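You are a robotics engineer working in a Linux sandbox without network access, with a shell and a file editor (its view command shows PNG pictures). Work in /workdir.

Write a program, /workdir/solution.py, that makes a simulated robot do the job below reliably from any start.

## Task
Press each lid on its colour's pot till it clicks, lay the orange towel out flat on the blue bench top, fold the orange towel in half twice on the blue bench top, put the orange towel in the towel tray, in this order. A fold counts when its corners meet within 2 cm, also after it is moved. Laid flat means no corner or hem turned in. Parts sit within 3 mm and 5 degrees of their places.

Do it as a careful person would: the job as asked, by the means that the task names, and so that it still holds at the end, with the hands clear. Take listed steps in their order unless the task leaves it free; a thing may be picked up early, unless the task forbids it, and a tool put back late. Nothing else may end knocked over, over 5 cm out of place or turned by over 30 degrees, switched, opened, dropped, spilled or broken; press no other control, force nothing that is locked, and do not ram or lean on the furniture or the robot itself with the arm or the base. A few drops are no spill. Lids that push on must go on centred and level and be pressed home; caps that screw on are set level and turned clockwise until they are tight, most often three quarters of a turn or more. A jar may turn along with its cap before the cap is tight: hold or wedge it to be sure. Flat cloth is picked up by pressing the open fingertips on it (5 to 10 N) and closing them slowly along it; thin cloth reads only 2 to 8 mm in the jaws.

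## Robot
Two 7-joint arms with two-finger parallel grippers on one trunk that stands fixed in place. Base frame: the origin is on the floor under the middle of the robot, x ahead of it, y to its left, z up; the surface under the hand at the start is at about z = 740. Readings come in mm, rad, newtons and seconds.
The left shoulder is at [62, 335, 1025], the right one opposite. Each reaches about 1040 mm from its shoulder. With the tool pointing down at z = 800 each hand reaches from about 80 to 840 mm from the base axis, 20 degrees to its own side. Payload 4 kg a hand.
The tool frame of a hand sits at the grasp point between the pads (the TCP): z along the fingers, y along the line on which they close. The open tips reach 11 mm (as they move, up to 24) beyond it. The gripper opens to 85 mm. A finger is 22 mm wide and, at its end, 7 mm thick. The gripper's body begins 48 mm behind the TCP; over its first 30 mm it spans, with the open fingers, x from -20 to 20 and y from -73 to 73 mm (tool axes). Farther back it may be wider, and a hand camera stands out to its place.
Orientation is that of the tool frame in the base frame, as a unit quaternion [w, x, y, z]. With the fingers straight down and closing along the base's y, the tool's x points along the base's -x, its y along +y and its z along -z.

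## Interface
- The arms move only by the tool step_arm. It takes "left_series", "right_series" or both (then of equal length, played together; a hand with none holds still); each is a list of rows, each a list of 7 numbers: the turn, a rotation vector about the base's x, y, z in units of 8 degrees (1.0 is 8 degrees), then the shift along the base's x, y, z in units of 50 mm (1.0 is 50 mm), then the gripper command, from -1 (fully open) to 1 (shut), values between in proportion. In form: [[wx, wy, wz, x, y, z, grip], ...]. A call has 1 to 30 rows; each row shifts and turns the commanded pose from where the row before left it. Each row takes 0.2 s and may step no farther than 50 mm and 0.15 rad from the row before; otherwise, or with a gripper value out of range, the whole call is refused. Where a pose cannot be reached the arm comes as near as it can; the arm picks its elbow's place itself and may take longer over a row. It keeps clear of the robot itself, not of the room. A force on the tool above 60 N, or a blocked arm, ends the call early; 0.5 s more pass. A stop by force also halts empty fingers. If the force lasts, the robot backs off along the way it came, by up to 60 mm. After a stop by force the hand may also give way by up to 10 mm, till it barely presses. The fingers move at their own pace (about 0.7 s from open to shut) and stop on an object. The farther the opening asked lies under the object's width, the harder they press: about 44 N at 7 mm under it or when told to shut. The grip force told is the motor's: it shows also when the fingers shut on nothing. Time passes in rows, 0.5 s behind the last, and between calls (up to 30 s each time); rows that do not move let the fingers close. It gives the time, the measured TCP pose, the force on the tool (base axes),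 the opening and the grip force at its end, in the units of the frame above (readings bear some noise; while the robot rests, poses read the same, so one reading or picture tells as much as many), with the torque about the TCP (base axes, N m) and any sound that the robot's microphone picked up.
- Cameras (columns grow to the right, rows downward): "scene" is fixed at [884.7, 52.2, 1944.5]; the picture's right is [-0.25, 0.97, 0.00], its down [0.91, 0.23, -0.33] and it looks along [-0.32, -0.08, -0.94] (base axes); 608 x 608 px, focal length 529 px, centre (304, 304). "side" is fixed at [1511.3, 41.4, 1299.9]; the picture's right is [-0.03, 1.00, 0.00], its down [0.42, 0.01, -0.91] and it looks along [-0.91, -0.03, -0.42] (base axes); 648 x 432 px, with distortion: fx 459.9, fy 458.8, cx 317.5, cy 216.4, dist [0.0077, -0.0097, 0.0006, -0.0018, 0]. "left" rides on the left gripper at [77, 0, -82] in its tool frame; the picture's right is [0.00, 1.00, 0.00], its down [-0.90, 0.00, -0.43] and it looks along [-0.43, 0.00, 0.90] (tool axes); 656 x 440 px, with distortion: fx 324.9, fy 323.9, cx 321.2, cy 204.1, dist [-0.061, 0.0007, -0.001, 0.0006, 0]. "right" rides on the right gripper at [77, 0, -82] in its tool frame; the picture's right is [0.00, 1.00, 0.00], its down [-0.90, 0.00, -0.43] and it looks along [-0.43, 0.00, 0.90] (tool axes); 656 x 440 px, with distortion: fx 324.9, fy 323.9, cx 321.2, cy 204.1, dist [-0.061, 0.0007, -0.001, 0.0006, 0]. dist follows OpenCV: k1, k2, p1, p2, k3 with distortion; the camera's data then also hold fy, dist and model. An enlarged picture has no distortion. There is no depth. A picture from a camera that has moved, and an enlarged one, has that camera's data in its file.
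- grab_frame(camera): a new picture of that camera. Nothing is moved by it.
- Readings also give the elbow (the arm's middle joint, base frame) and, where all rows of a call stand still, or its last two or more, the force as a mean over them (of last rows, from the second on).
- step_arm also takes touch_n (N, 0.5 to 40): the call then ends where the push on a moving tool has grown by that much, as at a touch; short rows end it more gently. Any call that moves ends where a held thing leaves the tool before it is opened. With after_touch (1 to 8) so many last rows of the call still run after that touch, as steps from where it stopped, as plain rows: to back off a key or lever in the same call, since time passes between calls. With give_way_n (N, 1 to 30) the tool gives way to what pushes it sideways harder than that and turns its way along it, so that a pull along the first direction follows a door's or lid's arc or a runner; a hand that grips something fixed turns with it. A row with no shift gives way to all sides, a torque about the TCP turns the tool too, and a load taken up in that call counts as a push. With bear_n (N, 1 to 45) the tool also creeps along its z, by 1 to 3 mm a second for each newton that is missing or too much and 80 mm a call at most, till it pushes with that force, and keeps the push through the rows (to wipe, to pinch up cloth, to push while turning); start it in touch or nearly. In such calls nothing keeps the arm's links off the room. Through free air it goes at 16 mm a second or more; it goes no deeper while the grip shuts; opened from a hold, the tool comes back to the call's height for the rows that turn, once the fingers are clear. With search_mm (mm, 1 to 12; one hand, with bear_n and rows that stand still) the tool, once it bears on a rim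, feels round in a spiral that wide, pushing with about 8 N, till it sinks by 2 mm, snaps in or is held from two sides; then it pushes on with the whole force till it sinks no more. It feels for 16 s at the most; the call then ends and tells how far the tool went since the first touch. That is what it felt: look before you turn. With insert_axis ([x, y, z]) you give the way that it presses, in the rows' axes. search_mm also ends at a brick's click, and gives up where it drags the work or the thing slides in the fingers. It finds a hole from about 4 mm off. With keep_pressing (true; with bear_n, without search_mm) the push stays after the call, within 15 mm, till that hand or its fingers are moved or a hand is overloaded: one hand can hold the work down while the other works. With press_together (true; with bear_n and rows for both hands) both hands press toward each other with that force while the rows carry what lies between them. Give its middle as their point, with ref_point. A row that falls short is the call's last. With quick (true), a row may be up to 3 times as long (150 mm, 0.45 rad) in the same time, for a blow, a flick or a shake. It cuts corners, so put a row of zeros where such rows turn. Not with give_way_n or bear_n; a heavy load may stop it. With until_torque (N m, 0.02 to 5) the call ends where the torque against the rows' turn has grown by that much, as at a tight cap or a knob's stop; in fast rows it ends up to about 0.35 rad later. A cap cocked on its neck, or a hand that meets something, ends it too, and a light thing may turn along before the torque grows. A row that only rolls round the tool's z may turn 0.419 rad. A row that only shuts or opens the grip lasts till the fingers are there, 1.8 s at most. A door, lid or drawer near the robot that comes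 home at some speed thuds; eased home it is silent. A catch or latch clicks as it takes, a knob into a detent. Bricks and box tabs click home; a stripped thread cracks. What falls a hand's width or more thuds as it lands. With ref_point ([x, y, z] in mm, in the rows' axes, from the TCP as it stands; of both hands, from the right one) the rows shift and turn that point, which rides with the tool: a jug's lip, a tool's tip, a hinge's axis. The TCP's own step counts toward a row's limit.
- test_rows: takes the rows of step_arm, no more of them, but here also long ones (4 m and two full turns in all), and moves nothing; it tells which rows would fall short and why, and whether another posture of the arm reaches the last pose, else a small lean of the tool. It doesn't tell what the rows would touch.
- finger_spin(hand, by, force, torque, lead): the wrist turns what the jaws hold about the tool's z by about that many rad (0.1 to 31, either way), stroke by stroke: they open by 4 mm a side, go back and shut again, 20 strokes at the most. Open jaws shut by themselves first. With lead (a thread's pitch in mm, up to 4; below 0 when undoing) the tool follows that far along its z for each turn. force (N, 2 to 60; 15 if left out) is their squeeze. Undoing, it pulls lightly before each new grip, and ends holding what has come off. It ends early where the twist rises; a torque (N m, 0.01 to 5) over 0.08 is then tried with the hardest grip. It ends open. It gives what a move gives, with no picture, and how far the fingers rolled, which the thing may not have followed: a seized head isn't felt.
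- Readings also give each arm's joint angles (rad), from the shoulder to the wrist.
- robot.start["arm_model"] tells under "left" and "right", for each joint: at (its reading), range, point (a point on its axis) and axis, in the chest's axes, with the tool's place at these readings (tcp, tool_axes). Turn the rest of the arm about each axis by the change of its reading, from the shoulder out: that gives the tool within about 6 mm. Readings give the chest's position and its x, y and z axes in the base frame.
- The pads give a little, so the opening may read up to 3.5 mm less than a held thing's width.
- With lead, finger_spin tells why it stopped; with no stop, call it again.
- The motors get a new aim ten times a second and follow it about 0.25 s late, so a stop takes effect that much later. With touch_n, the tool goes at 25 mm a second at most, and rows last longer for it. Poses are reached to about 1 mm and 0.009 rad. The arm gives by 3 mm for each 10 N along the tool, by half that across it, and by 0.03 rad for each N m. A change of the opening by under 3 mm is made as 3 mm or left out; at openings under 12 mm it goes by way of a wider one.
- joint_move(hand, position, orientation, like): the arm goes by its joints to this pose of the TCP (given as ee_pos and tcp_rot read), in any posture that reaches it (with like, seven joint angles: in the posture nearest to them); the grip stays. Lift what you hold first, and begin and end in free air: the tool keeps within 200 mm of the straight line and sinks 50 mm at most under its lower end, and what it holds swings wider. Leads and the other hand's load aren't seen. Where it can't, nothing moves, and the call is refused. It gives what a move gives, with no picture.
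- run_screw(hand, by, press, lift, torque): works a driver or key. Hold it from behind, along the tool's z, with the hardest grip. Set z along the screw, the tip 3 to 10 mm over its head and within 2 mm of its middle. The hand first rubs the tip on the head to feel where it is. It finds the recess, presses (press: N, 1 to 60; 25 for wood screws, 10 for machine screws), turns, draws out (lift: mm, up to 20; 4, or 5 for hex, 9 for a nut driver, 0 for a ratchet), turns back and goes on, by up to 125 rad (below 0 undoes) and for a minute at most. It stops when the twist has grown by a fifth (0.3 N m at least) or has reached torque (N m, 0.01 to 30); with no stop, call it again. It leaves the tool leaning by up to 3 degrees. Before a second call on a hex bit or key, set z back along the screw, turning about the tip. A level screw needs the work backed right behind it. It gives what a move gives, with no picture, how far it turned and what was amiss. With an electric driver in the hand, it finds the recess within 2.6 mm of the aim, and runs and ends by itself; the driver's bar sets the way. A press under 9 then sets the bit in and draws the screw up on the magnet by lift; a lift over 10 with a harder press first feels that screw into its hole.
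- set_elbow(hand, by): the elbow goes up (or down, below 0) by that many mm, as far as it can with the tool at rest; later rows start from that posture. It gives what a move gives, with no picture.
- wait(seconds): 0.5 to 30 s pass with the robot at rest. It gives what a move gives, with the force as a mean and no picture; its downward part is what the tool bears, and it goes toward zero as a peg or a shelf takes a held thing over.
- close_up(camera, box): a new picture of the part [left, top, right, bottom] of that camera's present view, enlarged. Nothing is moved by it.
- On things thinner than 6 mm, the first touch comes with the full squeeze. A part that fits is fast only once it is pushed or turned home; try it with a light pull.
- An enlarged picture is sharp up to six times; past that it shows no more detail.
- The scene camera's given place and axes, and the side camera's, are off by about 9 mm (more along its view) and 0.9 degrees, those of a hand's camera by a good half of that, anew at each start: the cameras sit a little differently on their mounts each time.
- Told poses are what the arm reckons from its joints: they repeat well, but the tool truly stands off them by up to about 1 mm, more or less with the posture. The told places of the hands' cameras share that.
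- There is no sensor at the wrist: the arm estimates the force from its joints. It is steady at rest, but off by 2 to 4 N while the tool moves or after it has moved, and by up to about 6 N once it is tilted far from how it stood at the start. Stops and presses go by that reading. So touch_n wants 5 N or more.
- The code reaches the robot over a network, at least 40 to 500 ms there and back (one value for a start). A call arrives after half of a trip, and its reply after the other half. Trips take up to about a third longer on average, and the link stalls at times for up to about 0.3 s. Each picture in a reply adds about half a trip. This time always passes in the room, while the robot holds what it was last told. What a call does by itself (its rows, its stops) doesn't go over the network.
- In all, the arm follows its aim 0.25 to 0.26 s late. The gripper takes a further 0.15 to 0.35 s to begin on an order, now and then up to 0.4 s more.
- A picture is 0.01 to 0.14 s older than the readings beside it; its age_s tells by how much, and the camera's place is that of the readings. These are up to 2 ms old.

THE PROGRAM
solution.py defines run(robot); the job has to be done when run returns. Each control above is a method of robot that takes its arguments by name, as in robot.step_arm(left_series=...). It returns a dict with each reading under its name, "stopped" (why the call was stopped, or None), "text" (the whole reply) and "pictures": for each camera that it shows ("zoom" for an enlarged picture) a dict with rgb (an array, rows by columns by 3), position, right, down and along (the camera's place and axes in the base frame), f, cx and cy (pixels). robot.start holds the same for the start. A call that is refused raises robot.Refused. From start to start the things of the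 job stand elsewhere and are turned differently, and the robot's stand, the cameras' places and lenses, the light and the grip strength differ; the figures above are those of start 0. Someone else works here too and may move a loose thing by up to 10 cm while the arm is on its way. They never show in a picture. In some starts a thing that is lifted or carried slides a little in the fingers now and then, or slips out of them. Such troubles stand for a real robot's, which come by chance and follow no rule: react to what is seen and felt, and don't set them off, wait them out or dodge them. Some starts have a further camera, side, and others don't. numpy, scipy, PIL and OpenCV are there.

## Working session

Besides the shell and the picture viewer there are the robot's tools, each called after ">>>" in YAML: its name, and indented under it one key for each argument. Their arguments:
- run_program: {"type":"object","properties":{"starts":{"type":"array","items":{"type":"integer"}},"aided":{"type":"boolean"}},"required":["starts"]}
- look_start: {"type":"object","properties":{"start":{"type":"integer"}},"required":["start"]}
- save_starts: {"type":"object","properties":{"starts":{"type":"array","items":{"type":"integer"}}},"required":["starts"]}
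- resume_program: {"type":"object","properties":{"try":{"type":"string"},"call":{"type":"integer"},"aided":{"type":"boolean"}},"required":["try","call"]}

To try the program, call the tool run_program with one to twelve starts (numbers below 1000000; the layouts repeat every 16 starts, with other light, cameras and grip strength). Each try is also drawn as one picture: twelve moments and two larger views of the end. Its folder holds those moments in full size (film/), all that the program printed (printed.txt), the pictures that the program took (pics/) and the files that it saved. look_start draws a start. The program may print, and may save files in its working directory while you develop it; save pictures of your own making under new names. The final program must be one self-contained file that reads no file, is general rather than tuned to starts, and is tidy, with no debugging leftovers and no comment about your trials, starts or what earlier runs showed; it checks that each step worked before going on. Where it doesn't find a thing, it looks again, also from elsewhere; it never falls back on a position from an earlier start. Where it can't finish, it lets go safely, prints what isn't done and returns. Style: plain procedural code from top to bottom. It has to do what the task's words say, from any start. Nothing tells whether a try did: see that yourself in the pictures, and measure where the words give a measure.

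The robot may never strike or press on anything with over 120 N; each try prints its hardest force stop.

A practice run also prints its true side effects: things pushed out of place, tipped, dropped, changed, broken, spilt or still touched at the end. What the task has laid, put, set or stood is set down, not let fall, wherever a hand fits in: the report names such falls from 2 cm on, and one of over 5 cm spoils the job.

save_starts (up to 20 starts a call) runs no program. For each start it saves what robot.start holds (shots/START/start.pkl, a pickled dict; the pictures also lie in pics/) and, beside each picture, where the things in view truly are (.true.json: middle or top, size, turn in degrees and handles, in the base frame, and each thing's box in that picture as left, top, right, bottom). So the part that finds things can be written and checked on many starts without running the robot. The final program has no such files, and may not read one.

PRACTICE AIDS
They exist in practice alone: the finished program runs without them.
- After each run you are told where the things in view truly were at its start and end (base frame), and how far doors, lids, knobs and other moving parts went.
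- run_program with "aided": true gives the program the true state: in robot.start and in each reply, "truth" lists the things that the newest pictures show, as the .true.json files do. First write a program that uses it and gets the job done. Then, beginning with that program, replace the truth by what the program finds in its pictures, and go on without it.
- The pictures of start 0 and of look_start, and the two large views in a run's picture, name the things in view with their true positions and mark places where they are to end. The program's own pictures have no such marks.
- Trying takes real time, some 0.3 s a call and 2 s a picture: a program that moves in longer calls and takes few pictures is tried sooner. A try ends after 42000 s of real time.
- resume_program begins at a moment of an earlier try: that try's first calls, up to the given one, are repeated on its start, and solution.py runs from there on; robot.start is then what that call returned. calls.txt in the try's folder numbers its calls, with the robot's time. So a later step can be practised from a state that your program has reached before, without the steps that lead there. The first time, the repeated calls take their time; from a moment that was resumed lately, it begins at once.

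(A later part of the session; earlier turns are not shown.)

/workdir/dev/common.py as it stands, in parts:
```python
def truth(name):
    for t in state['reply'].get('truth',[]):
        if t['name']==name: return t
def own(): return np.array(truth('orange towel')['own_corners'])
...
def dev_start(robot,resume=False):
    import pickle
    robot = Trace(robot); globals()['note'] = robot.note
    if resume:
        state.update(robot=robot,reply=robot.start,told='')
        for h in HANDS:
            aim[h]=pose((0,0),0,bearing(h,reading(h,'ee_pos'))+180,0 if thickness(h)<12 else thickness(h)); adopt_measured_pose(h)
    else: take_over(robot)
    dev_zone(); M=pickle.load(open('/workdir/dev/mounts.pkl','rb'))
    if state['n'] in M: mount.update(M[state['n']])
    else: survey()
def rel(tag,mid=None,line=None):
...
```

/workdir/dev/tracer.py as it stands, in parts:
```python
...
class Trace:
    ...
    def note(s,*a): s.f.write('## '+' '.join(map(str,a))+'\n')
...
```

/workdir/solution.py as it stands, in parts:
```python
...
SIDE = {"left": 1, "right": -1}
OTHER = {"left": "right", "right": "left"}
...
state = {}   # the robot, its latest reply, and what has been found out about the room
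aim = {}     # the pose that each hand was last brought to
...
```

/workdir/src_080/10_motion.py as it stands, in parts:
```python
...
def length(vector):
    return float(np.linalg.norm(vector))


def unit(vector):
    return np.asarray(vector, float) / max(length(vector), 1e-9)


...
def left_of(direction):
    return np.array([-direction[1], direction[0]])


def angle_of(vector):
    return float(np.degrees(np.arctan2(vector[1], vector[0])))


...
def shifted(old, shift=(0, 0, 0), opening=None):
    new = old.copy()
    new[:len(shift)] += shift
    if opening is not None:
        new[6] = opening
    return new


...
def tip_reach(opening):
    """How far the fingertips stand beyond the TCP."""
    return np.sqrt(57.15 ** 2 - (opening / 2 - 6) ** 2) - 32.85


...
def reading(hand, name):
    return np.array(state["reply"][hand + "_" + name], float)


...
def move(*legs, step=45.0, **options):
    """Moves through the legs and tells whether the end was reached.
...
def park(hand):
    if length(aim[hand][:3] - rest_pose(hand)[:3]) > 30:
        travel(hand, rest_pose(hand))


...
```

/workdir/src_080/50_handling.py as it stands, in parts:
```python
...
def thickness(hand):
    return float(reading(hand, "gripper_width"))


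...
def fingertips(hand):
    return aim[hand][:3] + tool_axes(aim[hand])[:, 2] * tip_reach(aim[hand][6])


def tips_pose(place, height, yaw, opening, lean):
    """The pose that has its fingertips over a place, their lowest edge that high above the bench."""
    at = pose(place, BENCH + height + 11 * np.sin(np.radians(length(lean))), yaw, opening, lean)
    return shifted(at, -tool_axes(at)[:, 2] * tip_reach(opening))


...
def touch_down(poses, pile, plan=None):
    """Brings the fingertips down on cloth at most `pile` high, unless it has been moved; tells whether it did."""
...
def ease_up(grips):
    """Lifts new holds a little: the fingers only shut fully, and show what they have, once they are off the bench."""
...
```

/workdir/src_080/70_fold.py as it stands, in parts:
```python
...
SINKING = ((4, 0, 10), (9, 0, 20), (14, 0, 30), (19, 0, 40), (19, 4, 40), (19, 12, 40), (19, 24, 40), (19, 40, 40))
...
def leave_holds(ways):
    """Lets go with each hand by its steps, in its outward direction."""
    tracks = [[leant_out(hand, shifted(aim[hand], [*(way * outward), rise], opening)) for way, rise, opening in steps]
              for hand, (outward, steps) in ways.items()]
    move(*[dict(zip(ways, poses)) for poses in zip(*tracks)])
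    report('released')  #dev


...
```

View /workdir/v/a.png

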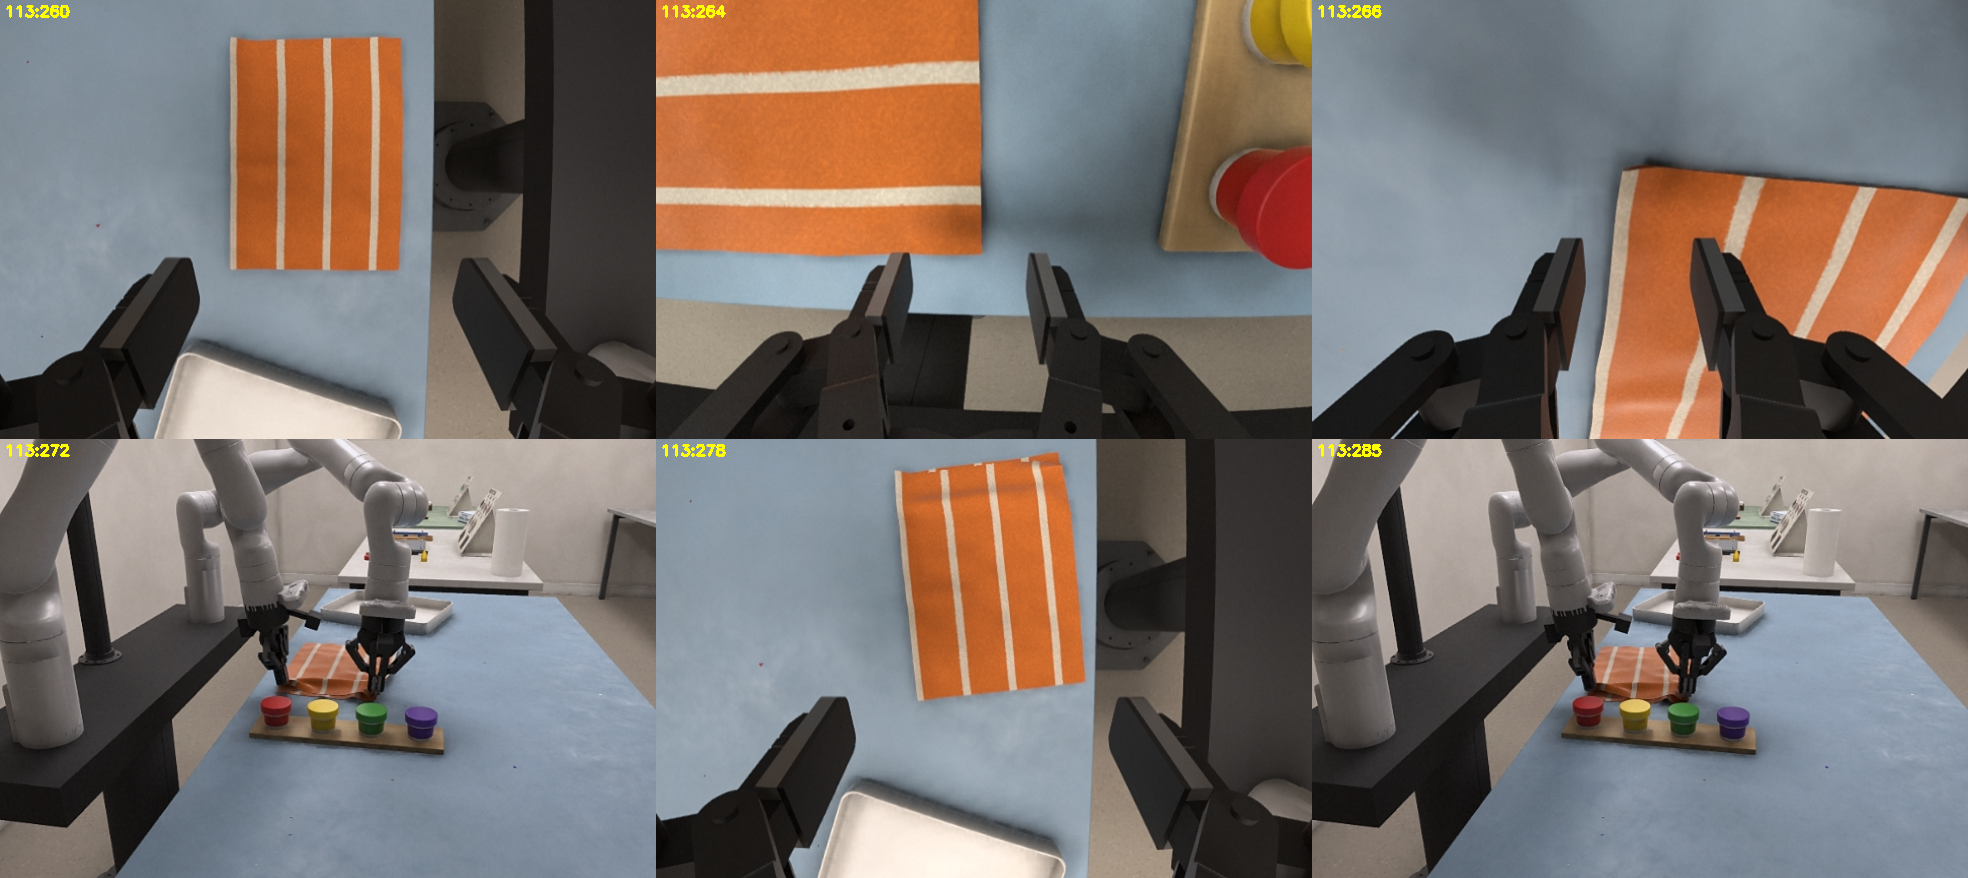

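```bash
cd /workdir && for s in 112 113 114 115 120 122 124 125; do echo == $s; awk '/STAGE fold1/{on=1} /LOST|STAGE fold2/{on=0} on' runs/080_start$s/trace.txt | grep -E "REPORT (down|shut|eased|hanging|station|laid|released|after)|pinched|corner |!!.*left the tool" | sed -E 's/hems.*top/top/; s/open [0-9.]+//; s/## //; s/REPORT //' | cut -c1-150; done
```

```text
== 112
down top 754.0  [[368, -172, 1], [364, 123, 1], [361, 126, 2], [362, -168, 5]]
shut top 759.0  [[370, -139, 0], [367, 116, 1], [365, 119, 2], [368, -136, 11]]
pinched right [ 375. -135.] w 1.6 g 28.1 lean 11 twist 180
pinched left [ 548. -144.] w 2.4 g 39.5 lean 4 twist 82
eased top 766.0  [[371, -142, 1], [367, 117, 1], [365, 119, 2], [368, -136, 23]]
down top 758.0  [[369, -178, 1], [367, 117, 1], [365, 119, 2], [369, -169, 18]]
shut top 770.0  [[372, -141, 1], [376, 114, 1], [374, 116, 2], [371, -144, 30]]
pinched right [ 377. -139.] w 2.8 g 39.7 lean 11 twist -180
pinched left [ 549. -147.] w 3.2 g 39.8 lean 5 twist 82
eased top 781.0  [[371, -140, 12], [376, 114, 1], [374, 116, 2], [370, -143, 41]]
down top 758.0  [[365, -169, 1], [376, 114, 1], [374, 116, 2], [365, -169, 18]]
shut top 765.0  [[368, -142, 2], [376, 114, 1], [374, 116, 2], [373, -146, 25]]
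pinched right [ 375. -139.] w 7.2 g 35.7 lean 11 twist -180
pinched left [ 543. -155.] w 2.8 g 36.6 lean 5 twist 82
eased top 777.0  [[367, -142, 13], [377, 115, 1], [374, 117, 2], [373, -145, 37]]
hanging top 1052.0  [[567, -302, 66], [431, -200, 1], [360, -228, 24], [367, -235, 310]]
station top 937.0  [[616, -94, 1], [443, -137, 1], [377, -134, 12], [371, -24, 197]]
corner [ 375. -136.] 5.9 [0.14 0.44 0.04 0.   0.   0.  ]
station top 848.0  [[618, -94, 1], [443, -129, 1], [376, -134, 11], [377, -48, 108]]
corner [ 374. -137.] 5.1 [0.01 0.35 0.1  0.   0.   0.  ]
laid top 797.0  [[620, -102, 6], [441, -133, 1], [375, -135, 12], [383, -108, 34]]
released top 797.0  [[624, -101, 4], [442, -133, 1], [375, -137, 11], [390, -140, 15]]
after press top 797.0  [[624, -101, 4], [442, -133, 1], [375, -137, 11], [390, -140, 15]]
== 113
down top 753.0  [[367, -117, 1], [367, 176, 1], [364, 178, 2], [364, -119, 3]]
shut top 756.0  [[370, -93, 0], [366, 172, 1], [362, 173, 2], [367, -92, 2]]
pinched right [377. -92.] w 2.4 g 29.6 lean 11 twist -180
pinched left [550. -97.] w 2.4 g 29.8 lean 4 twist 82
eased top 762.0  [[366, -111, 1], [367, 173, 1], [363, 174, 2], [366, -92, 13]]
down top 755.0  [[371, -152, 1], [338, 143, 1], [335, 144, 2], [365, -136, 2]]
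shut top 757.0  [[373, -127, 0], [336, 140, 1], [332, 140, 2], [368, -120, 1]]
pinched right [ 375. -119.] w 2.4 g 30.0 lean 11 twist -180
pinched left [ 549. -107.] w 2.4 g 30.0 lean 4 twist 82
eased top 766.0  [[372, -142, 1], [336, 140, 1], [332, 141, 2], [367, -120, 12]]
down top 756.0  [[381, -180, 1], [309, 106, 0], [306, 106, 1], [372, -162, 2]]
shut top 757.0  [[375, -153, 1], [307, 102, -2], [304, 101, -1], [371, -153, 1]]
pinched right [ 380. -148.] w 2.4 g 28.8 lean 12 twist -180
pinched left [ 549. -115.] w 2.4 g 29.6 lean 4 twist 82
eased top 767.0  [[376, -168, 1], [308, 103, -1], [304, 103, -1], [371, -151, 13]]
down top 756.0  [[388, -204, 1], [297, 76, -18], [294, 75, -19], [381, -190, 2]]
shut top 756.0  [[387, -205, 1], [297, 77, -11], [294, 76, -11], [385, -194, 3]]
pinched right [ 385. -173.] w 0.0 g 24.3 lean 12 twist -180
pinched left [ 550. -120.] w 2.1 g 30.0 lean 4 twist 82
eased top 761.0  [[386, -205, 1], [297, 77, -12], [295, 76, -12], [384, -194, 3]]
== 114
down top 750.0  [[362, 181, 4], [366, -112, 1], [363, -117, 7], [361, 178, 6]]
shut top 756.0  [[361, 178, 4], [368, -89, 0], [375, -89, 15], [360, 175, 6]]
pinched right [377. -86.] w 1.6 g 44.9 lean 11 twist 180
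pinched left [550. -93.] w 2.6 g 38.3 lean 4 twist 82
eased top 765.0  [[361, 179, 4], [367, -94, 5], [374, -88, 25], [360, 176, 6]]
down top 760.0  [[346, 164, 4], [365, -133, 3], [364, -105, 13], [346, 161, 6]]
shut top 766.0  [[342, 159, 4], [367, -98, 2], [363, -99, 12], [342, 156, 6]]
pinched right [375. -96.] w 1.9 g 44.4 lean 11 twist -180
pinched left [545. -98.] w 1.9 g 45.5 lean 4 twist 82
eased top 769.0  [[342, 160, 4], [366, -98, 13], [362, -99, 23], [342, 157, 6]]
down top 758.0  [[343, 161, 4], [364, -125, 15], [357, -114, 14], [342, 158, 6]]
shut top 764.0  [[346, 158, 4], [365, -101, 18], [357, -97, 17], [346, 155, 6]]
pinched right [370. -94.] w 2.9 g 38.1 lean 11 twist -180
pinched left [ 540. -102.] w 1.9 g 39.8 lean 4 twist 82
eased top 770.0  [[347, 159, 4], [365, -98, 30], [356, -97, 28], [346, 156, 6]]
down top 761.0  [[347, 160, 4], [353, -130, 9], [352, -113, 14], [346, 157, 6]]
shut top 764.0  [[346, 159, 4], [360, -100, 22], [353, -98, 16], [345, 156, 6]]
pinched right [366. -96.] w 2.6 g 45.0 lean 13 twist 180
pinched left [ 534. -109.] w 1.9 g 45.0 lean 4 twist 82
eased top 774.0  [[346, 160, 4], [359, -99, 34], [352, -98, 27], [345, 157, 6]]
down top 752.0  [[360, 181, 9], [359, -112, 11], [363, -117, 6], [362, 180, 2]]
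shut top 769.0  [[357, 176, 9], [364, -88, 29], [374, -87, 16], [359, 175, 2]]
pinched right [374. -84.] w 2.9 g 45.5 lean 10 twist 180
pinched left [555. -91.] w 2.6 g 34.6 lean 4 twist 82
eased top 780.0  [[357, 177, 9], [364, -87, 40], [375, -86, 28], [359, 176, 2]]
down top 759.0  [[357, 177, 9], [361, -110, 19], [370, -112, 15], [360, 176, 2]]
shut top 771.0  [[354, 172, 9], [365, -91, 31], [375, -90, 15], [356, 171, 2]]
pinched right [373. -85.] w 2.9 g 44.8 lean 10 twist -180
pinched left [553. -92.] w 2.6 g 42.5 lean 4 twist 82
eased top 782.0  [[354, 173, 9], [365, -91, 42], [375, -89, 26], [356, 172, 2]]
down top 764.0  [[354, 174, 9], [360, -110, 24], [370, -112, 18], [356, 173, 2]]
shut top 772.0  [[348, 167, 9], [361, -92, 32], [372, -91, 17], [350, 166, 2]]
pinched right [370. -86.] w 2.9 g 40.2 lean 10 twist 180
pinched left [551. -94.] w 2.6 g 39.0 lean 4 twist 82
eased top 783.0  [[348, 168, 9], [360, -91, 43], [371, -90, 28], [350, 167, 2]]
down top 758.0  [[348, 168, 9], [358, -117, 18], [364, -119, 15], [350, 167, 2]]
shut top 769.0  [[347, 166, 9], [360, -96, 29], [366, -96, 19], [349, 165, 2]]
pinched right [368. -90.] w 2.9 g 44.6 lean 10 twist 180
pinched left [549. -98.] w 2.6 g 37.5 lean 4 twist 82
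eased top 781.0  [[347, 167, 9], [359, -94, 41], [366, -94, 31], [349, 166, 2]]
== 115
down top 757.0  [[357, -140, 1], [364, 154, 3], [373, 162, 1], [366, -132, 1]]
shut top 757.0  [[362, -105, 1], [360, 150, 3], [370, 160, 1], [368, -107, 0]]
pinched right [ 370. -107.] w 2.5 g 33.8 lean 10 twist -180
pinched left [ 551. -115.] w 1.9 g 33.8 lean 3 twist 82
eased top 766.0  [[360, -105, 12], [360, 151, 3], [370, 161, 1], [365, -120, 1]]
down top 757.0  [[358, -143, 1], [341, 126, 4], [350, 137, 2], [370, -161, 1]]
shut top 758.0  [[359, -129, 17], [342, 126, 4], [351, 137, 2], [368, -127, 1]]
pinched right [ 373. -121.] w 9.6 g 33.6 lean 11 twist -180
pinched left [ 550. -122.] w 1.9 g 34.0 lean 4 twist 82
eased top 769.0  [[359, -127, 28], [342, 127, 4], [352, 138, 2], [368, -125, 11]]
hanging top 1038.0  [[359, -127, 298], [363, -118, 16], [438, -96, 3], [560, -178, 55]]
station top 928.0  [[358, 83, 188], [361, -40, 1], [445, -82, 3], [586, -21, 27]]
corner [362. -43.] 3.0 [0.08 0.29 0.46 0.   0.   0.  ]
station top 838.0  [[355, 42, 98], [361, -40, 1], [445, -82, 3], [579, -18, 28]]
corner [348. 117.] -92.3 [0.29 0.35 0.3  0.24 0.   0.  ]
corner [361. -43.] 2.0 [0.01 0.35 0.4  0.   0.   0.  ]
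laid top 774.0  [[358, -16, 25], [360, -43, 1], [443, -83, 5], [582, -33, 28]]
released top 778.0  [[370, -50, 1], [362, -45, 1], [444, -83, 5], [593, -32, 27]]
after press top 778.0  [[370, -50, 1], [362, -45, 1], [444, -83, 5], [593, -32, 26]]
== 120
down top 752.0  [[364, 68, 4], [358, -225, 7], [364, -232, 8], [366, 64, 1]]
shut top 771.0  [[358, 61, 4], [363, -201, 31], [366, -199, 10], [361, 57, 1]]
pinched right [ 371. -196.] w 2.4 g 28.1 lean 9 twist 180
pinched left [ 552. -200.] w 2.4 g 25.2 lean 11 twist 82
eased top 782.0  [[358, 62, 4], [363, -200, 42], [366, -197, 22], [361, 57, 1]]
down top 751.0  [[331, 25, 4], [365, -255, 9], [372, -269, 7], [334, 21, 1]]
shut top 759.0  [[334, 23, 3], [365, -233, 17], [367, -237, 1], [335, 19, 1]]
pinched right [ 376. -232.] w 3.2 g 25.3 lean 10 twist 180
pinched left [ 551. -212.] w 1.9 g 21.1 lean 11 twist 82
eased top 770.0  [[335, 24, 3], [365, -234, 29], [366, -233, 13], [336, 19, 1]]
down top 755.0  [[335, 24, 3], [364, -250, 14], [365, -262, 1], [336, 19, 1]]
shut top 759.0  [[335, 24, 3], [365, -232, 19], [363, -236, 1], [337, 20, 1]]
pinched right [ 376. -230.] w 3.2 g 25.6 lean 10 twist 180
pinched left [ 545. -222.] w 2.4 g 23.7 lean 11 twist 82
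eased top 769.0  [[336, 26, 3], [363, -234, 29], [362, -234, 13], [338, 22, 1]]
down top 759.0  [[337, 27, 3], [361, -249, 18], [362, -256, 3], [338, 22, 1]]
shut top 770.0  [[339, 25, 3], [365, -222, 30], [360, -223, 3], [340, 21, 1]]
pinched right [ 371. -218.] w 3.2 g 29.2 lean 11 twist -180
pinched left [ 540. -233.] w 2.4 g 26.6 lean 12 twist 82
eased top 782.0  [[341, 27, 3], [365, -221, 42], [360, -219, 15], [342, 22, 1]]
== 122
down top 750.0  [[404, -187, 1], [401, 108, 4], [404, 116, 1], [405, -179, 1]]
shut top 757.0  [[407, -156, 2], [408, 104, 3], [411, 112, 1], [412, -158, 0]]
pinched right [ 416. -154.] w 2.3 g 21.8 lean 9 twist -180
pinched left [ 597. -154.] w 2.0 g 21.7 lean 11 twist 82
eased top 768.0  [[406, -154, 14], [409, 105, 3], [413, 113, 1], [404, -173, 1]]
down top 756.0  [[406, -204, 5], [382, 76, 3], [384, 85, 1], [406, -211, 1]]
shut top 761.0  [[405, -179, 7], [385, 74, 3], [388, 82, 1], [404, -177, 1]]
pinched right [ 416. -175.] w 4.3 g 22.0 lean 10 twist 180
pinched left [ 592. -171.] w 1.6 g 21.7 lean 13 twist 82
eased top 773.0  [[404, -178, 19], [385, 75, 3], [388, 84, 1], [404, -177, 13]]
hanging top 1049.0  [[405, -227, 288], [398, -245, 38], [420, -255, 28], [407, -227, 281]]
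station top 933.0  [[407, -17, 179], [380, -134, 1], [393, -156, 16], [407, -16, 171]]
corner [ 390. -160.] 9.5 [0.38 0.65 0.25 0.   0.   0.  ]
station top 842.0  [[377, -74, 87], [379, -156, 1], [397, -175, 16], [377, -73, 80]]
corner [ 393. -181.] 22.1 [0.3  0.53 0.18 0.   0.   0.  ]
laid top 770.0  [[385, -157, 15], [384, -186, 1], [404, -202, 14], [385, -156, 8]]
released top 766.0  [[393, -182, 13], [391, -195, 1], [411, -210, 14], [389, -167, 4]]
after press top 763.0  [[394, -184, 8], [391, -195, 1], [411, -210, 15], [390, -165, 4]]
== 124
down top 748.0  [[403, -190, 1], [402, 107, 1], [403, 105, 3], [403, -189, 4]]
shut top 764.0  [[404, -160, 1], [408, 102, 1], [409, 100, 3], [404, -161, 6]]
pinched right [ 415. -155.] w 5.5 g 15.0 lean 10 twist -180
pinched left [ 587. -160.] w 3.0 g 21.0 lean 11 twist 82
eased top 772.0  [[402, -156, 9], [409, 102, 1], [410, 100, 3], [403, -157, 15]]
hanging top 1040.0  [[404, -231, 281], [413, -239, 18], [414, -233, 20], [403, -231, 286]]
station top 926.0  [[403, -20, 171], [419, -151, 2], [417, -144, 1], [403, -20, 176]]
corner [ 418. -152.] 8.0 [0.21 0.37 0.3  0.   0.   0.  ]
station top 837.0  [[408, -66, 80], [420, -152, 2], [417, -145, 1], [408, -66, 86]]
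corner [ 418. -154.] 9.5 [0.15 0.34 0.37 0.   0.   0.  ]
laid top 767.0  [[416, -128, 7], [418, -155, 3], [416, -148, 1], [416, -128, 13]]
released top 762.0  [[419, -145, 4], [420, -159, 3], [417, -151, 1], [420, -147, 8]]
after press top 762.0  [[422, -154, 3], [420, -158, 1], [417, -151, 1], [423, -154, 5]]
== 125
down top 751.0  [[405, -293, 4], [408, 3, 1], [405, 8, 3], [401, -287, 6]]
shut top 759.0  [[404, -263, 1], [423, 0, 1], [421, 5, 3], [406, -267, 16]]
pinched right [ 417. -260.] w 7.2 g 22.5 lean 8 twist -180
pinched left [ 590. -269.] w 2.0 g 35.1 lean 28 twist 82
eased top 766.0  [[402, -262, 10], [423, 0, 1], [421, 6, 3], [404, -265, 26]]
hanging top 1039.0  [[401, -335, 278], [408, -334, 13], [391, -325, 19], [400, -336, 296]]
station top 928.0  [[400, -125, 169], [419, -260, 4], [405, -246, 1], [402, -127, 188]]
corner [538. -85.] -84.1 [0.77 0.53 0.52 0.   0.   0.  ]
corner [ 416. -263.] 13.0 [0.52 1.21 0.55 0.   0.   0.  ]
station top 838.0  [[393, -178, 79], [423, -270, 4], [407, -258, 1], [396, -179, 98]]
corner [ 422. -272.] 23.7 [0.7  1.18 0.27 0.21 0.   0.  ]
laid top 770.0  [[407, -249, 5], [430, -285, 4], [413, -274, 1], [410, -250, 25]]
released top 774.0  [[413, -263, 5], [430, -286, 5], [413, -275, 1], [421, -263, 16]]
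after press top 774.0  [[416, -269, 4], [430, -286, 4], [413, -275, 1], [422, -266, 10]]
```

```bash
cd /workdir && ls -t dev/exp*.py | head -24 | tr '\n' ' '; for n in 18 19 20 21 22 23; do echo "--- exp$n"; cat dev/exp$n.py | cut -c1-230 | head -40; done
```

```text
dev/expB.py dev/exp35.py dev/exp34.py dev/exp33.py dev/exp32.py dev/exp31.py dev/exp30.py dev/exp29.py dev/exp28.py dev/exp27.py dev/exp26.py dev/exp25.py dev/exp24.py dev/exp22.py dev/exp23.py dev/exp21.py dev/exp20.py dev/exp19.py dev/exp18.py dev/exp17.py dev/exp16.py dev/exp15.py dev/expA.py dev/exp14.py --- exp18
def side_zoom(target,half=45):
    if 'side' not in state['cams']: return
    p=state['cams']['side']; d=np.array(target)-p['position']; z=d@np.array(p['along'])
    c=np.array([p['cx']+p['f']*(d@np.array(p['right']))/z,p['cy']+p['f']*(d@np.array(p['down']))/z])
    state['robot'].close_up(camera='side',box=[int(c[0]-half*1.5),int(c[1]-half),int(c[0]+half*1.5),int(c[1]+half)])
def cams(robot):
    state['cams']={}
    for c in ('side','scene'):
        try: state['cams'][c]=state['robot'].grab_frame(camera=c)['pictures'][c]
        except state['robot'].Refused: pass
_report=report
def report(tag):
    _report(tag); o=own().mean(0); side_zoom([560,o[1]-60,790])
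    if tag in('laid','released'): state['robot'].grab_frame(camera='right')
def run(robot):
    dev_start(robot,True); state['near']=321.; state['middle']=-86.5; cams(robot)
    plan=plan_of(snap('left'))
    try:
        plan=fold_again(plan); note('STAGE fold2'); put_in_tray(plan); note('STAGE tray')
    except Lost: note('LOST')
--- exp19
def log(tag,sgn):
    o=own(); f=fingertips('right'); idx=[3,0,1,2] if sgn<0 else [2,1,0,3]
    note('LOG',tag,'h',round(f[2]-740),'y',round(f[1]),'trail',[round(-sgn*(o[i][1]-f[1])) for i in idx],'z',[round(o[i][2]-740) for i in idx],'x',[round(o[i][0]) for i in idx],'most',round(max(length(p-q) for p in o for q in o)))
def go(tag,span,sgn,stations,step=20):
    for y,h in stations:
        carry(both_holding(np.array([465.,y]),h,span,0),step=step); log(tag,sgn)
def run(robot):
    dev_start(robot,True); state['near']=321.; state['middle']=-86.5
    o0=own(); line=heading(0); hem=np.array([359.4,-88.])
    pinch(grips_from_hem(hem,line,3),10); moved('eased',o0); span=held_line()[1]
    hoist(np.array([465.,130.]),150,span,0); log('hang',-1)
    go('V1',span,-1,[(130,132),(85,120),(39,107),(-11,87),(-56,28),(-96,20),(-180,20),(-220,7)])
    state['robot'].grab_frame(camera='right')
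    carry(both_holding(np.array([465.,-200]),150,span,0),step=30); log('hang',1)
    go('V4',span,1,[(-200,132),(-109,107),(-59,87),(-14,28),(26,20)])
    carry(both_holding(np.array([465.,60]),152,span,0),both_holding(np.array([465.,150]),150,span,0),{'rows':3},step=30); log('hang',-1)
    go('V2',span,-1,[(20,116),(-60,100),(-130,60),(-200,20)])
    carry(both_holding(np.array([465.,-160]),152,span,0),both_holding(np.array([465.,120]),150,span,0),{'rows':3},step=36); log('hang',-1)
    carry(both_holding(np.array([465.,30]),122,span,0),both_holding(np.array([465.,-50]),60,span,0),both_holding(np.array([465.,-110]),20,span,0),step=49); log('V5',-1)
--- exp20
def log(tag,sgn=-1):
    o=own(); f=fingertips('right'); idx=[3,0,1,2] if sgn<0 else [2,1,0,3]
    tr=[round(-sgn*(o[i][1]-f[1])) for i in idx]
    note('LOG',tag,'h',round(f[2]-740),'y',round(f[1]),'trail',tr,'rel',[t-tr[3] for t in tr],'z',[round(o[i][2]-740) for i in idx],'x',[round(o[i][0]) for i in idx],'most',round(max(length(p-q) for p in o for q in o)))
def go(tag,span,sgn,stations,step=20):
    for st in stations:
        y,h=st[:2]; poses=both_holding(np.array([465.,y]),h,span,0)
        if len(st)>2:
            at=poses['right']; poses['right']=tips_pose((at[:3]+tool_axes(at)[:,2]*tip_reach(0))[:2],h,at[5],0,at[3:5]+[0,st[2]])
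        carry(poses,step=step); log(tag,sgn)
def run(robot):
    dev_start(robot,True); state['near']=321.; state['middle']=-86.5
    line=heading(0); hem=np.array([359.4,-88.+4])
    for inset in (2,4,0):
        o0=own(); ok=pinch(grips_from_hem(hem,line,inset),10,least_lean=20); moved('eased',o0)
        if ok and holds_all_layers(): break
        if ok: undo_pinch(HANDS,PINCH_OPENING)
    else: return
    span=held_line()[1]
    hoist(np.array([465.,120.]),152,span,0); log('hang')
    go('P1',span,-1,[(120,138),(60,110),(20,102),(-20,92),(-50,62),(-73,32),(-80,20),(-120,20)])
    carry(both_holding(np.array([465.,-60]),120,span,0),both_holding(np.array([465.,40]),152,span,0),both_holding(np.array([465.,120]),152,span,0),{'rows':2},step=30); log('hang')
    go('P2',span,-1,[(120,140,35),(40,108,35),(-10,92,35),(-45,62,35),(-75,32,35),(-100,22,35),(-100,20,0)])
    carry(both_holding(np.array([465.,-60]),152,span,0),both_holding(np.array([465.,-150]),152,span,0),{'rows':2},step=30); log('hang',1)
    go('P3',span,1,[(-150,138),(-60,105),(-20,92),(10,62),(40,20)])
--- exp21
_report=report
def report(tag):
    _report(tag); o=own().mean(0); side_zoom([560,o[1]-60,790])
    if tag in('laid','released','down','shut'): state['robot'].grab_frame(camera='right')
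def run(robot):
    dev_start(robot,True); state['near']=321.; state['middle']=-86.5; cams(robot)
    plan=plan_of(snap('left'))
    try:
        plan=fold_again(plan); note('STAGE fold2'); put_in_tray(plan); note('STAGE tray')
    except Lost: note('LOST')
--- exp22
def log(tag):
    o=own(); f=fingertips('right'); idx=[3,0,1,2]
    tr=[round(o[i][1]-f[1]) for i in idx]
    note('LOG',tag,'h',round(f[2]-740),'trail',tr,'rel',[t-tr[1] for t in tr],'z',[round(o[i][2]-740) for i in idx],'x',[round(o[i][0]) for i in idx],'most',round(max(length(p-q) for p in o for q in o)))
TAIL=[(56,89),(26,60),(5,32),(0,20)]
V=[('A drag30',[(183,133),(88,105)]+TAIL,35,18),
('B drag0',[(153,133),(88,105)]+TAIL,35,18),
('C',[(128,135),(88,108)]+TAIL,35,18),
('D',[(115,135),(85,105),(56,80),(26,55),(5,30),(0,20)],35,18),
('G',[(100,135),(75,105),(50,72),(20,40),(0,20)],35,18),
('C45',[(128,135),(88,108)]+TAIL,48,18),
('C0',[(128,135),(88,108)]+TAIL,0,18),
('Bfast',[(153,133),(88,105)]+TAIL,35,45),
('Bslow',[(153,133),(88,105)]+TAIL,35,8),
('diag',[(135,135),(20,30),(0,20)],35,18),
('late',[(150,140),(100,122),(60,100),(25,66),(5,32),(0,20)],35,18),
('longdrag',[(260,133),(130,108),(60,70),(0,20)],35,18),
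('A again',[(183,133),(88,105)]+TAIL,35,18),
('C again',[(128,135),(88,108)]+TAIL,35,18)]
def run(robot):
    dev_start(robot,True); state['near']=321.; state['middle']=-86.5; cams(robot)
    plan=plan_of(snap('left')); report('start'); shape=shape_of(plan)
    line = left_of(shape["along"]) * np.sign(left_of(shape["along"])[0])
    if not pinch_both_layers(plan, shape["centre"] - shape["sizes"][1] / 2 * line, line, 2): return
    span=held_line()[1]; x=shape['centre'][0]; P=lambda w,h,t=0: both_holding(np.array([x,-106.+w]),h,span,0,t)
    hoist(np.array([x,60.]),152,span,0)
    for name,st,tilt,step in V:
        carry(P(st[0][0],152,tilt),{'rows':3},step=20); log('hang')
        carry(P(*st[0],tilt),{'rows':3},step=20)
        carry(*[P(*s,tilt) for s in st[1:-1]],P(*st[-1]),step=step); log(name)
        side_zoom([560,-50,790])
        o=own()
        if max(length(p-q) for p in o for q in o)>50: return
        carry(P(10,60),P(50,120),P(110,152),step=25)
--- exp23
def wg(h): return (thickness(h), float(reading(h,'grasp_force')))
def weak(h): return thickness(h)>1 and wg(h)[1]<15
def run(robot):
    dev_start(robot); rng=np.random.default_rng(state['n'])
    for k in range(10):
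        if k%5==0: plan=overview()
        inner=np.argwhere(cv2.erode(plan['cloth'],disc_kernel(22))&(1-cv2.erode(plan['cloth'],disc_kernel(45))))+PLAN_ORIGIN
        for _ in range(50):
            place=inner[rng.integers(len(inner))]*1.0; closing=heading(rng.uniform(0,180))
            hand='right' if k<5 else 'left'
            if not fingers_fit(place,closing): continue
            try: grips={hand:(place,closing,left_of(closing))}; poses=pressing_poses(grips,40); break
            except Lost: pass
        else: continue
        park(OTHER[hand])
        try: touch_down(poses,30)
        except Lost: continue
        t0=state['reply']['time']; method='AB'[k%2]
        if method=='A': work_fingers(poses,0,9)
        else:
            work_fingers(poses,15,9)
            move({hand:shifted(aim[hand],[0,0,4],15)})
            set_opening([hand],0)
        a=wg(hand); t1=state['reply']['time']; ease_up(grips); res=[('closed',a),('eased',wg(hand))]
        if weak(hand): move({hand:aim[hand],'rows':8}); res.append(('wait',wg(hand)))
        if weak(hand): move({hand:shifted(aim[hand],opening=1.0)},{hand:shifted(aim[hand],opening=0)}); res.append(('1mm',wg(hand)))
        if weak(hand): move({hand:shifted(aim[hand],[0.5,0,0],3.5)},{hand:shifted(aim[hand],opening=0),'rows':2}); res.append(('3.5 blip',wg(hand)))
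        if weak(hand):
            ease_down([hand]); set_opening([hand],thickness(hand)+4); res.append(('open',wg(hand))); set_opening([hand],0); res.append(('reshut',wg(hand))); ease_up(grips); res.append(('eased',wg(hand)))
        note('RES',method,hand,round(t1-t0,1),res)
        ease_down([hand]); let_go([hand],40)
```

```bash
cd /workdir && for n in 24 25 26 27 28; do echo "--- exp$n"; cat dev/exp$n.py | cut -c1-210 | head -36; done; grep -n "def lg" -A8 dev/common.py dev/lg.py | cut -c1-330
```

```text
--- exp24
def log(tag):
    o=own(); f=fingertips('right'); idx=[3,0,1,2]
    tr=[round(o[i][1]-f[1]) for i in idx]
    note('LOG',tag,'h',round(f[2]-740),'trail',tr,'rel',[t-tr[1] for t in tr],'z',[round(o[i][2]-740) for i in idx],'x',[round(o[i][0]) for i in idx],'most',round(max(length(p-q) for p in o for q in o)))
TAIL=[(56,89),(26,60),(5,32),(0,20)]
V=[('B drag0',[(153,133),(88,105)]+TAIL,35,18),
('A drag30',[(183,133),(88,105)]+TAIL,35,18),
('C',[(128,135),(88,108)]+TAIL,35,18),
('D',[(115,135),(85,105),(56,80),(26,55),(5,30),(0,20)],35,18),
('G',[(100,135),(75,105),(50,72),(20,40),(0,20)],35,18),
('C45',[(128,135),(88,108)]+TAIL,48,18),
('C0',[(128,135),(88,108)]+TAIL,0,18),
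('diag',[(135,135),(20,30),(0,20)],35,18),
('late',[(150,140),(100,122),(60,100),(25,66),(5,32),(0,20)],35,18),
('B again',[(153,133),(88,105)]+TAIL,35,18)]
def run(robot):
    dev_start(robot,True); state['near']=321.; state['middle']=-86.5; cams(robot)
    plan=plan_of(snap('left')); report('start')
    plan=fold_across(plan); shape=shape_of(plan)
    line = left_of(shape["along"]) * np.sign(left_of(shape["along"])[0])
    if not pinch_both_layers(plan, shape["centre"] - shape["sizes"][1] / 2 * line, line, 2): return
    span=held_line()[1]; x=shape['centre'][0]; P=lambda w,h,t=0: both_holding(np.array([x,-106.+w]),h,span,0,t)
    hoist(np.array([x,60.]),152,span,0); log('hoisted')
    for name,st,tilt,step in V:
        carry(P(st[0][0],152,tilt),{'rows':3},step=20); log('hang')
        carry(P(*st[0],tilt),{'rows':3},step=20)
        carry(*[P(*s,tilt) for s in st[1:-1]],P(*st[-1]),step=step); log(name)
        side_zoom([560,-50,790])
        o=own()
        if max(length(p-q) for p in o for q in o)>45: return
        carry(P(10,60),P(50,120),P(110,152),step=25)
--- exp25
def log(tag,sgn=1):
    o=own(); f=fingertips('right'); idx=[3,0,1,2]
    tr=[round(sgn*(o[i][1]-f[1])) for i in idx]
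    note('LOG',tag,'h',round(f[2]-740),'trail',tr,'rel',[t-tr[1] for t in tr],'z',[round(o[i][2]-740) for i in idx],'x',[round(o[i][0]) for i in idx],'most',round(max(length(p-q) for p in o for q in o)),thickne
TAIL=[(56,89),(26,60),(5,32),(0,20)]
V=[('B drag0',[(153,133),(88,105)]+TAIL,35,1),
('B flipped',[(153,133),(88,105)]+TAIL,0,-1),
('C',[(128,135),(88,108)]+TAIL,35,1),
('C flipped',[(128,135),(88,108)]+TAIL,0,-1),
('G',[(100,135),(75,105),(50,72),(20,40),(0,20)],35,1),
('A drag30',[(183,133),(88,105)]+TAIL,35,1)]
DY={60:9,61:4.5,62:-4}
def run(robot):
    import os; dy=DY[int(os.getcwd().split('/')[-1][:3])]
    dev_start(robot,True); state['near']=321.; state['middle']=-86.5; cams(robot)
    plan=plan_of(snap('left')); report('start')
    for inset in (2,2,3,1):
        shape=shape_of(plan)
        line = left_of(shape["along"]) * np.sign(left_of(shape["along"])[0])
        if pinch_both_layers(plan, shape["centre"] - shape["sizes"][1] / 2 * line + dy*left_of(line), line, inset): break
        plan=overview(430,shape['centre'])
    else: return
    span=held_line()[1]; x=shape['centre'][0]; P=lambda w,h,t=0,s=1: both_holding(np.array([x,-30+s*(w-76.)]),h,span,0,t)
    hoist(np.array([x,40.]),152,span,0); log('hoisted')
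    for name,st,tilt,s in V:
        carry(P(st[0][0],152,tilt,s),{'rows':3},step=20); log('hang',s)
        carry(P(*st[0],tilt,s),{'rows':3},step=20)
        carry(*[P(*q,tilt,s) for q in st[1:-1]],P(*st[-1],0,s),step=18); log(name,s)
        o=own()
        if max(length(p-q) for p in o for q in o)>45: return
        carry(P(10,60,0,s),P(50,120,0,s),P(76,152,0,s),step=25)
--- exp26
def lg(tag):
    o=own(); f=fingertips('right')
    note('LG',tag,'tips',np.round(f-[0,0,740]).astype(int).tolist(),np.round(fingertips('left')-[0,0,740]).astype(int).tolist(),'c0,c3,c2,c1',[np.round(o[i]-[0,0,740]).astype(int).tolist() for i in (0,3,2,1)],'
def sweep_pose(hand,pin,inward,yaw,w,base):
    lean=min(8,np.degrees(np.arctan(2.5/(w+7))))
    at=tips_pose(pin-w/2*inward,-2,yaw,w,base+lean*inward)
    return shifted(at,[0,0,-11*(np.sin(np.radians(length(at[3:5])))-np.sin(np.radians(length(base))))])
def run(robot):
    dev_start(robot,True); state['near']=321.; state['middle']=-86.5; cams(robot); lg('start')
    inward=heading(90); line=heading(0); OP=42
    C=np.array([362.,-236.]); K=np.array([568.,-234.]); far=60.
    G={'right':(C+14*line+31*inward,inward,180,np.zeros(2)),'left':(K+20*inward-19*line,heading(170),260,12*heading(-100))}
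    P=lambda w:{h:sweep_pose(h,g[0],g[1],g[2],w,g[3]) for h,g in G.items()}
    touch_down(P(OP),10); lg('down')
    dz={h:aim[h][2]-P(OP)[h][2] for h in HANDS}
    move({'rows':2},*[{h:shifted(at,[0,0,dz[h]]) for h,at in P(w).items()} for w in np.linspace(OP,0,9)[1:]],bear_n=8); lg('shut')
    ease_up({'right':(C,inward,line),'left':(K,line,-line)}); lg('eased')
    zoom('left',fingertips('left'),70)
    r0,l0=fingertips('right')[:2],fingertips('left')[:2]
    r1,l1=np.array([r0[0],far-31]),np.array([l0[0]-6,far-20]); y0=aim['left'][5]
    def leg(t):
        h=min(min(t,1-t)*232+10,118)
        s=np.clip((t-0.1)/0.8,0,1)
        places={'right':r0+t*(r1-r0),'left':l0+t*(l1-l0)-[24*np.sin(np.pi*s)**0.7,0]}
        def pf(hand,lean):
            if hand=='right': return holding(hand,places[hand],h,line,lean)
            for tilt in range(0,60,2):
                at=tips_pose(places[hand],h,y0-170*s,0,lean+tilt*heading(bearing(hand,places[hand])))
                if within_reach(hand,at): break
            return at
        return kept_apart(places,pf)
    for part in ((.1,.2,.3,.46,.54),(.7,.8),(.9,),(1,)):
        ok=move(*[leg(t) for t in part],step=20); lg(f'flip {part[-1]} {ok}'); side_zoom([470,-40,790],45)
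    note('leans',np.round(aim['right'][3:5]),np.round(aim['left'][3:5]))
    outs={'right':inward,'left':line}; held=dict(aim)
    def rel_(steps): move(*[{h:shifted(held[h],[*(way*outs[h]),rise],op) for h in HANDS} for way,rise,op in steps])
--- exp27
def lg(tag):
    o=own(); f=fingertips('right')
    note('LG',tag,'tips',np.round(f-[0,0,740]).astype(int).tolist(),np.round(fingertips('left')-[0,0,740]).astype(int).tolist(),'c0,c3,c2,c1',[np.round(o[i]-[0,0,740]).astype(int).tolist() for i in (0,3,2,1)],'
def sweep_pose(hand,pin,inward,yaw,w,base):
    lean=min(8,np.degrees(np.arctan(2.5/(w+7))))
    at=tips_pose(pin-w/2*inward,-2,yaw,w,base+lean*inward)
    return shifted(at,[0,0,-11*(np.sin(np.radians(length(at[3:5])))-np.sin(np.radians(length(base))))])
def run(robot):
    dev_start(robot,True); state['near']=321.; state['middle']=-86.5; cams(robot); lg('start')
    inward=heading(90); line=heading(0); OP=42
    C=np.array([362.,-236.]); K=np.array([568.,-234.]); far=60.
    G={'right':(C+14*line+31*inward,inward,180,np.zeros(2)),'left':(K+20*inward-19*line,heading(170),260,12*heading(-100))}
    P=lambda w:{h:sweep_pose(h,g[0],g[1],g[2],w,g[3]) for h,g in G.items()}
    touch_down(P(OP),10); lg('down')
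    dz={h:aim[h][2]-P(OP)[h][2] for h in HANDS}
    move({'rows':2},*[{h:shifted(at,[0,0,dz[h]]) for h,at in P(w).items()} for w in np.linspace(OP,0,9)[1:]],bear_n=8); lg('shut')
    ease_up({'right':(C,inward,line),'left':(K,line,-line)}); lg('eased')
    r0,l0=fingertips('right')[:2],fingertips('left')[:2]
    r1,l1=np.array([r0[0],far-29]),np.array([l0[0]-6,far-20]); y0=aim['left'][5]
    def leg(t):
        h=min(min(t,1-t)*232+10,118)
        s=np.clip((t-0.1)/0.8,0,1)
        places={'right':r0+t*(r1-r0),'left':l0+t*(l1-l0)-[24*np.sin(np.pi*s)**0.7,0]}
        def pf(hand,lean):
            if hand=='right': return holding(hand,places[hand],h,line,lean)
            for tilt in range(0,60,2):
                at=tips_pose(places[hand],h,y0-170*s,0,lean+tilt*heading(bearing(hand,places[hand])))
                if within_reach(hand,at): break
            return at
        return kept_apart(places,pf)
    move(*[leg(t) for t in (.1,.2,.3,.46,.54,.7,.8,.9,1)],step=20); lg('flip')
    outs={'right':inward,'left':line}; held=dict(aim)
    def rel_(steps): move(*[{h:shifted(held[h],[*(way*outs[h]),rise],op) for h in HANDS} for way,rise,op in steps])
    rel_(((5,0,10),(10,0,20),(15,0,30),(24,0,30),(33,-1,30),(42,-2,30),(48,-2,30))); lg('swept')
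    low=aim['right']; rel_(((48,25,30),)); lg('up')
    move({'left':shifted(aim['left'],[0,20,60])})
--- exp28
def lg(tag):
    o=own(); f=fingertips('right')
    note('LG',tag,'tips',np.round(f-[0,0,740]).astype(int).tolist(),np.round(fingertips('left')-[0,0,740]).astype(int).tolist(),'c0,c3,c2,c1',[np.round(o[i]-[0,0,740]).astype(int).tolist() for i in (0,3,2,1)],'
def report(tag):
    if truth('orange towel'): lg(tag)
    if tag in('eased','before press','after press','laid'): state['robot'].grab_frame(camera='right')
    if tag in('eased','station','hanging','after press'): side_zoom(fingertips('right')*[1,1,.5]+[60,0,370],30+(fingertips('right')[2]-740)/5)
def run(robot):
    dev_start(robot,True); state['near']=321.; state['middle']=-86.5; cams(robot)
    globals()['neatly_folded']=lambda *a:True
    plan=plan_of(snap('left'))
    try:
        plan=fold_again(plan); note('STAGE fold2'); put_in_tray(plan); note('STAGE tray')
    except Lost: note('LOST')
dev/lg.py:1:def lg(tag):
dev/lg.py-2-    o=own(); f=fingertips('right')
dev/lg.py-3-    note('LG',tag,'tips',np.round(f-[0,0,740]).astype(int).tolist(),np.round(fingertips('left')-[0,0,740]).astype(int).tolist(),'c0,c3,c2,c1',[np.round(o[i]-[0,0,740]).astype(int).tolist() for i in (0,3,2,1)],'most',round(max(length(p-q) for p in o for q in o)),'top',truth('orange towel')['top_z']-740,[(thickness(h),
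dev/lg.py-4-def report(tag):
dev/lg.py-5-    if truth('orange towel'): lg(tag)
dev/lg.py-6-    if not state.get('tr'): return
dev/lg.py-7-    h='left'
dev/lg.py-8-    if tag in('eased','laid','hanging','down'): state['robot'].grab_frame(camera=h)
dev/lg.py-9-    if tag in('station','hanging','eased','down','shut','released','after press'): side_zoom(fingertips(h)*[1,1,.5]+[0,0,370],26+(fingertips(h)[2]-740)/5)
```

```bash
cd /workdir && cat build.py && cat > dev/exp36.py <<'E'
import os
def lz(h,half=70):
    c=(321,204+324*np.tan(np.arctan2(77,82+tip_reach(aim[h][6])-6)-np.radians(25.5)))
    state['robot'].close_up(camera=h,box=[int(c[0]-half*1.5),int(c[1]-half),int(c[0]+half*1.5),int(c[1]+half)])
def cl(tag,h,idx,o,line,inward):
    f=fingertips(h); q=own()
    note('G',h,tag,'tip',round((f[:2]-o)@inward,1),round(f[2]-740,1),'bottom,top',[(round((q[i][:2]-o)@line),round((q[i][:2]-o)@inward),round(q[i][2]-740)) for i in idx],'peak',truth('orange towel')['top_z']-740,'w',thickness(h),'g',float(reading(h,'grasp_force')),'Fz',float(reading(h,'ft_force')[2]),'T',round(float(reading(h,'torque')[:2]@left_of(inward)),2))
def trial(h,idx,line,depth,piles,force,slant=0,most=8,margin=14,extra=16):
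    q=own(); o=q[idx][:,:2]; inward=-SIDE[h]*left_of(line)
    o=min(o@inward)*inward+np.mean(o@line)*line; edge=o+margin*line
    widest=depth+extra; ws=np.linspace(widest,0,round(widest/4)+1); track=[]
    for w in ws:
        pile=np.interp(depth-w,*zip(*piles)); tilt=np.clip(np.degrees(np.arctan(pile/(w+7))),-25,most)
        pin=edge+depth*inward; at=tips_pose(pin-w/2*inward,0,angle_of(line)+180,w,slant*line+tilt*inward)
        low=min(0,pile)
        track.append(shifted(at,[0,0,11*(np.sin(np.radians(abs(slant)))-np.sin(np.radians(length(at[3:5]))))-2+(w+7)/2*(np.sin(np.radians(tilt))-np.sin(np.radians(tilt)))-low/2]))
    touch_down({h:track[0]},12); dz=aim[h][2]-track[0][2]
    move({h:aim[h],'rows':4},bear_n=force); cl('down',h,idx,o,line,inward); dz=aim[h][2]-track[0][2]
    k=int(np.argmin(abs(ws-(depth-14))))
    move(*[{h:shifted(p,[0,0,dz])} for p in track[1:k+1]],bear_n=force); cl('half',h,idx,o,line,inward); lz(h); dz=aim[h][2]-track[k][2]
    move(*[{h:shifted(p,[0,0,dz])} for p in track[k+1:]],bear_n=force); cl('shut',h,idx,o,line,inward)
    ease_up({h:(edge,None,inward)}); move({h:shifted(aim[h],[0,0,20])},step=10); cl('lifted',h,idx,o,line,inward); lz(h)
    move({h:shifted(aim[h],[0,0,-24])},step=10)
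    leave_holds({h:(-inward,SINKING)}); cl('released',h,idx,o,line,inward)
    move({h:shifted(aim[h],[0,0,80])}); park(h)
FLAT=lambda p:((-20,p),(40,p))
LIFT=((-20,2.5),(9,2.5),(15,-3),(24,-3),(32,0))
V={81:[(32,FLAT(2.5),8),(32,FLAT(1.2),14)],
   82:[(32,FLAT(1.2),14),(32,LIFT,10)],
   83:[(32,LIFT,10),(32,FLAT(0.3),22)],
   84:[(32,FLAT(0.3),22),(32,FLAT(2.5),8)]}
def run(robot):
    n=int(os.path.basename(os.getcwd()).split('_')[0])
    globals()['report']=lambda tag:None
    dev_start(robot,True); state['half width']=240
    q=own(); low=[i for i in range(4)]
    for h,v in zip(('right','left'),V[n]):
        park(OTHER[h]); q=own(); idx=list(np.argsort(-SIDE[h]*q[:,1])[:2]); idx=sorted(idx,key=lambda i:i not in BOTTOM[state['n']])
        a=q[np.argsort(q[:,1])]; line=-left_of(unit((a[2:].mean(0)-a[:2].mean(0))[:2]))
        note('TRIAL',h,v); trial(h,idx,line,*v)
BOTTOM={113:(0,1),115:(2,3),122:(2,3),120:(2,3),112:(0,1),114:(0,1),124:(0,1),125:(0,1)}
E
sed -i 's/    else: survey()/    elif not resume: survey()/' dev/common.py && python3 build.py dev/common.py dev/exp36.py && cat dev/zs.py
```

```text
"""build.py [final] [runfile]: joins src/*.py into solution.py"""
import sys,glob,re
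final='final' in sys.argv
alt=[a for a in sys.argv[1:] if a.endswith('.py')]
files=sorted(glob.glob('/workdir/src/[0-9]*.py'))
text=''.join(open(f).read() for f in files)+''.join('\n\n'+open(f).read() for f in alt)
if final: text=''.join(l for l in text.splitlines(True) if not l.rstrip().endswith('#dev'))
else: text=text.replace('import cv2\n',"import sys; sys.path.insert(0,'/workdir/dev')\nfrom tracer import Trace\nnote=lambda *a:None\nimport cv2\n",1)
open('/workdir/solution.py','w').write(text)
compile(text,'solution.py','exec'); print(len(text.splitlines()),'lines')
1723 lines
"""zs.py RUN pattern cols width: sheet of a try's pictures"""
import sys,glob,cv2,numpy as np
fs=sorted(glob.glob(f'/workdir/runs/{sys.argv[1]}/pics/*{sys.argv[2]}*.png')); cols=int(sys.argv[3]); W=int(sys.argv[4])
if len(sys.argv)>5: fs=eval('fs['+sys.argv[5]+']')
ims=[]
for f in fs:
    im=cv2.imread(f); H=int(W*0.67); im=cv2.resize(im,(W,H),interpolation=cv2.INTER_AREA); cv2.putText(im,f.split('/')[-1],(4,16),0,.5,(0,255,255),2); ims.append(im)
while len(ims)%cols: ims.append(ims[0]*0)
cv2.imwrite('/workdir/v/a.png',np.vstack([np.hstack(ims[i:i+cols]) for i in range(0,len(ims),cols)])); print(len(fs))
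```

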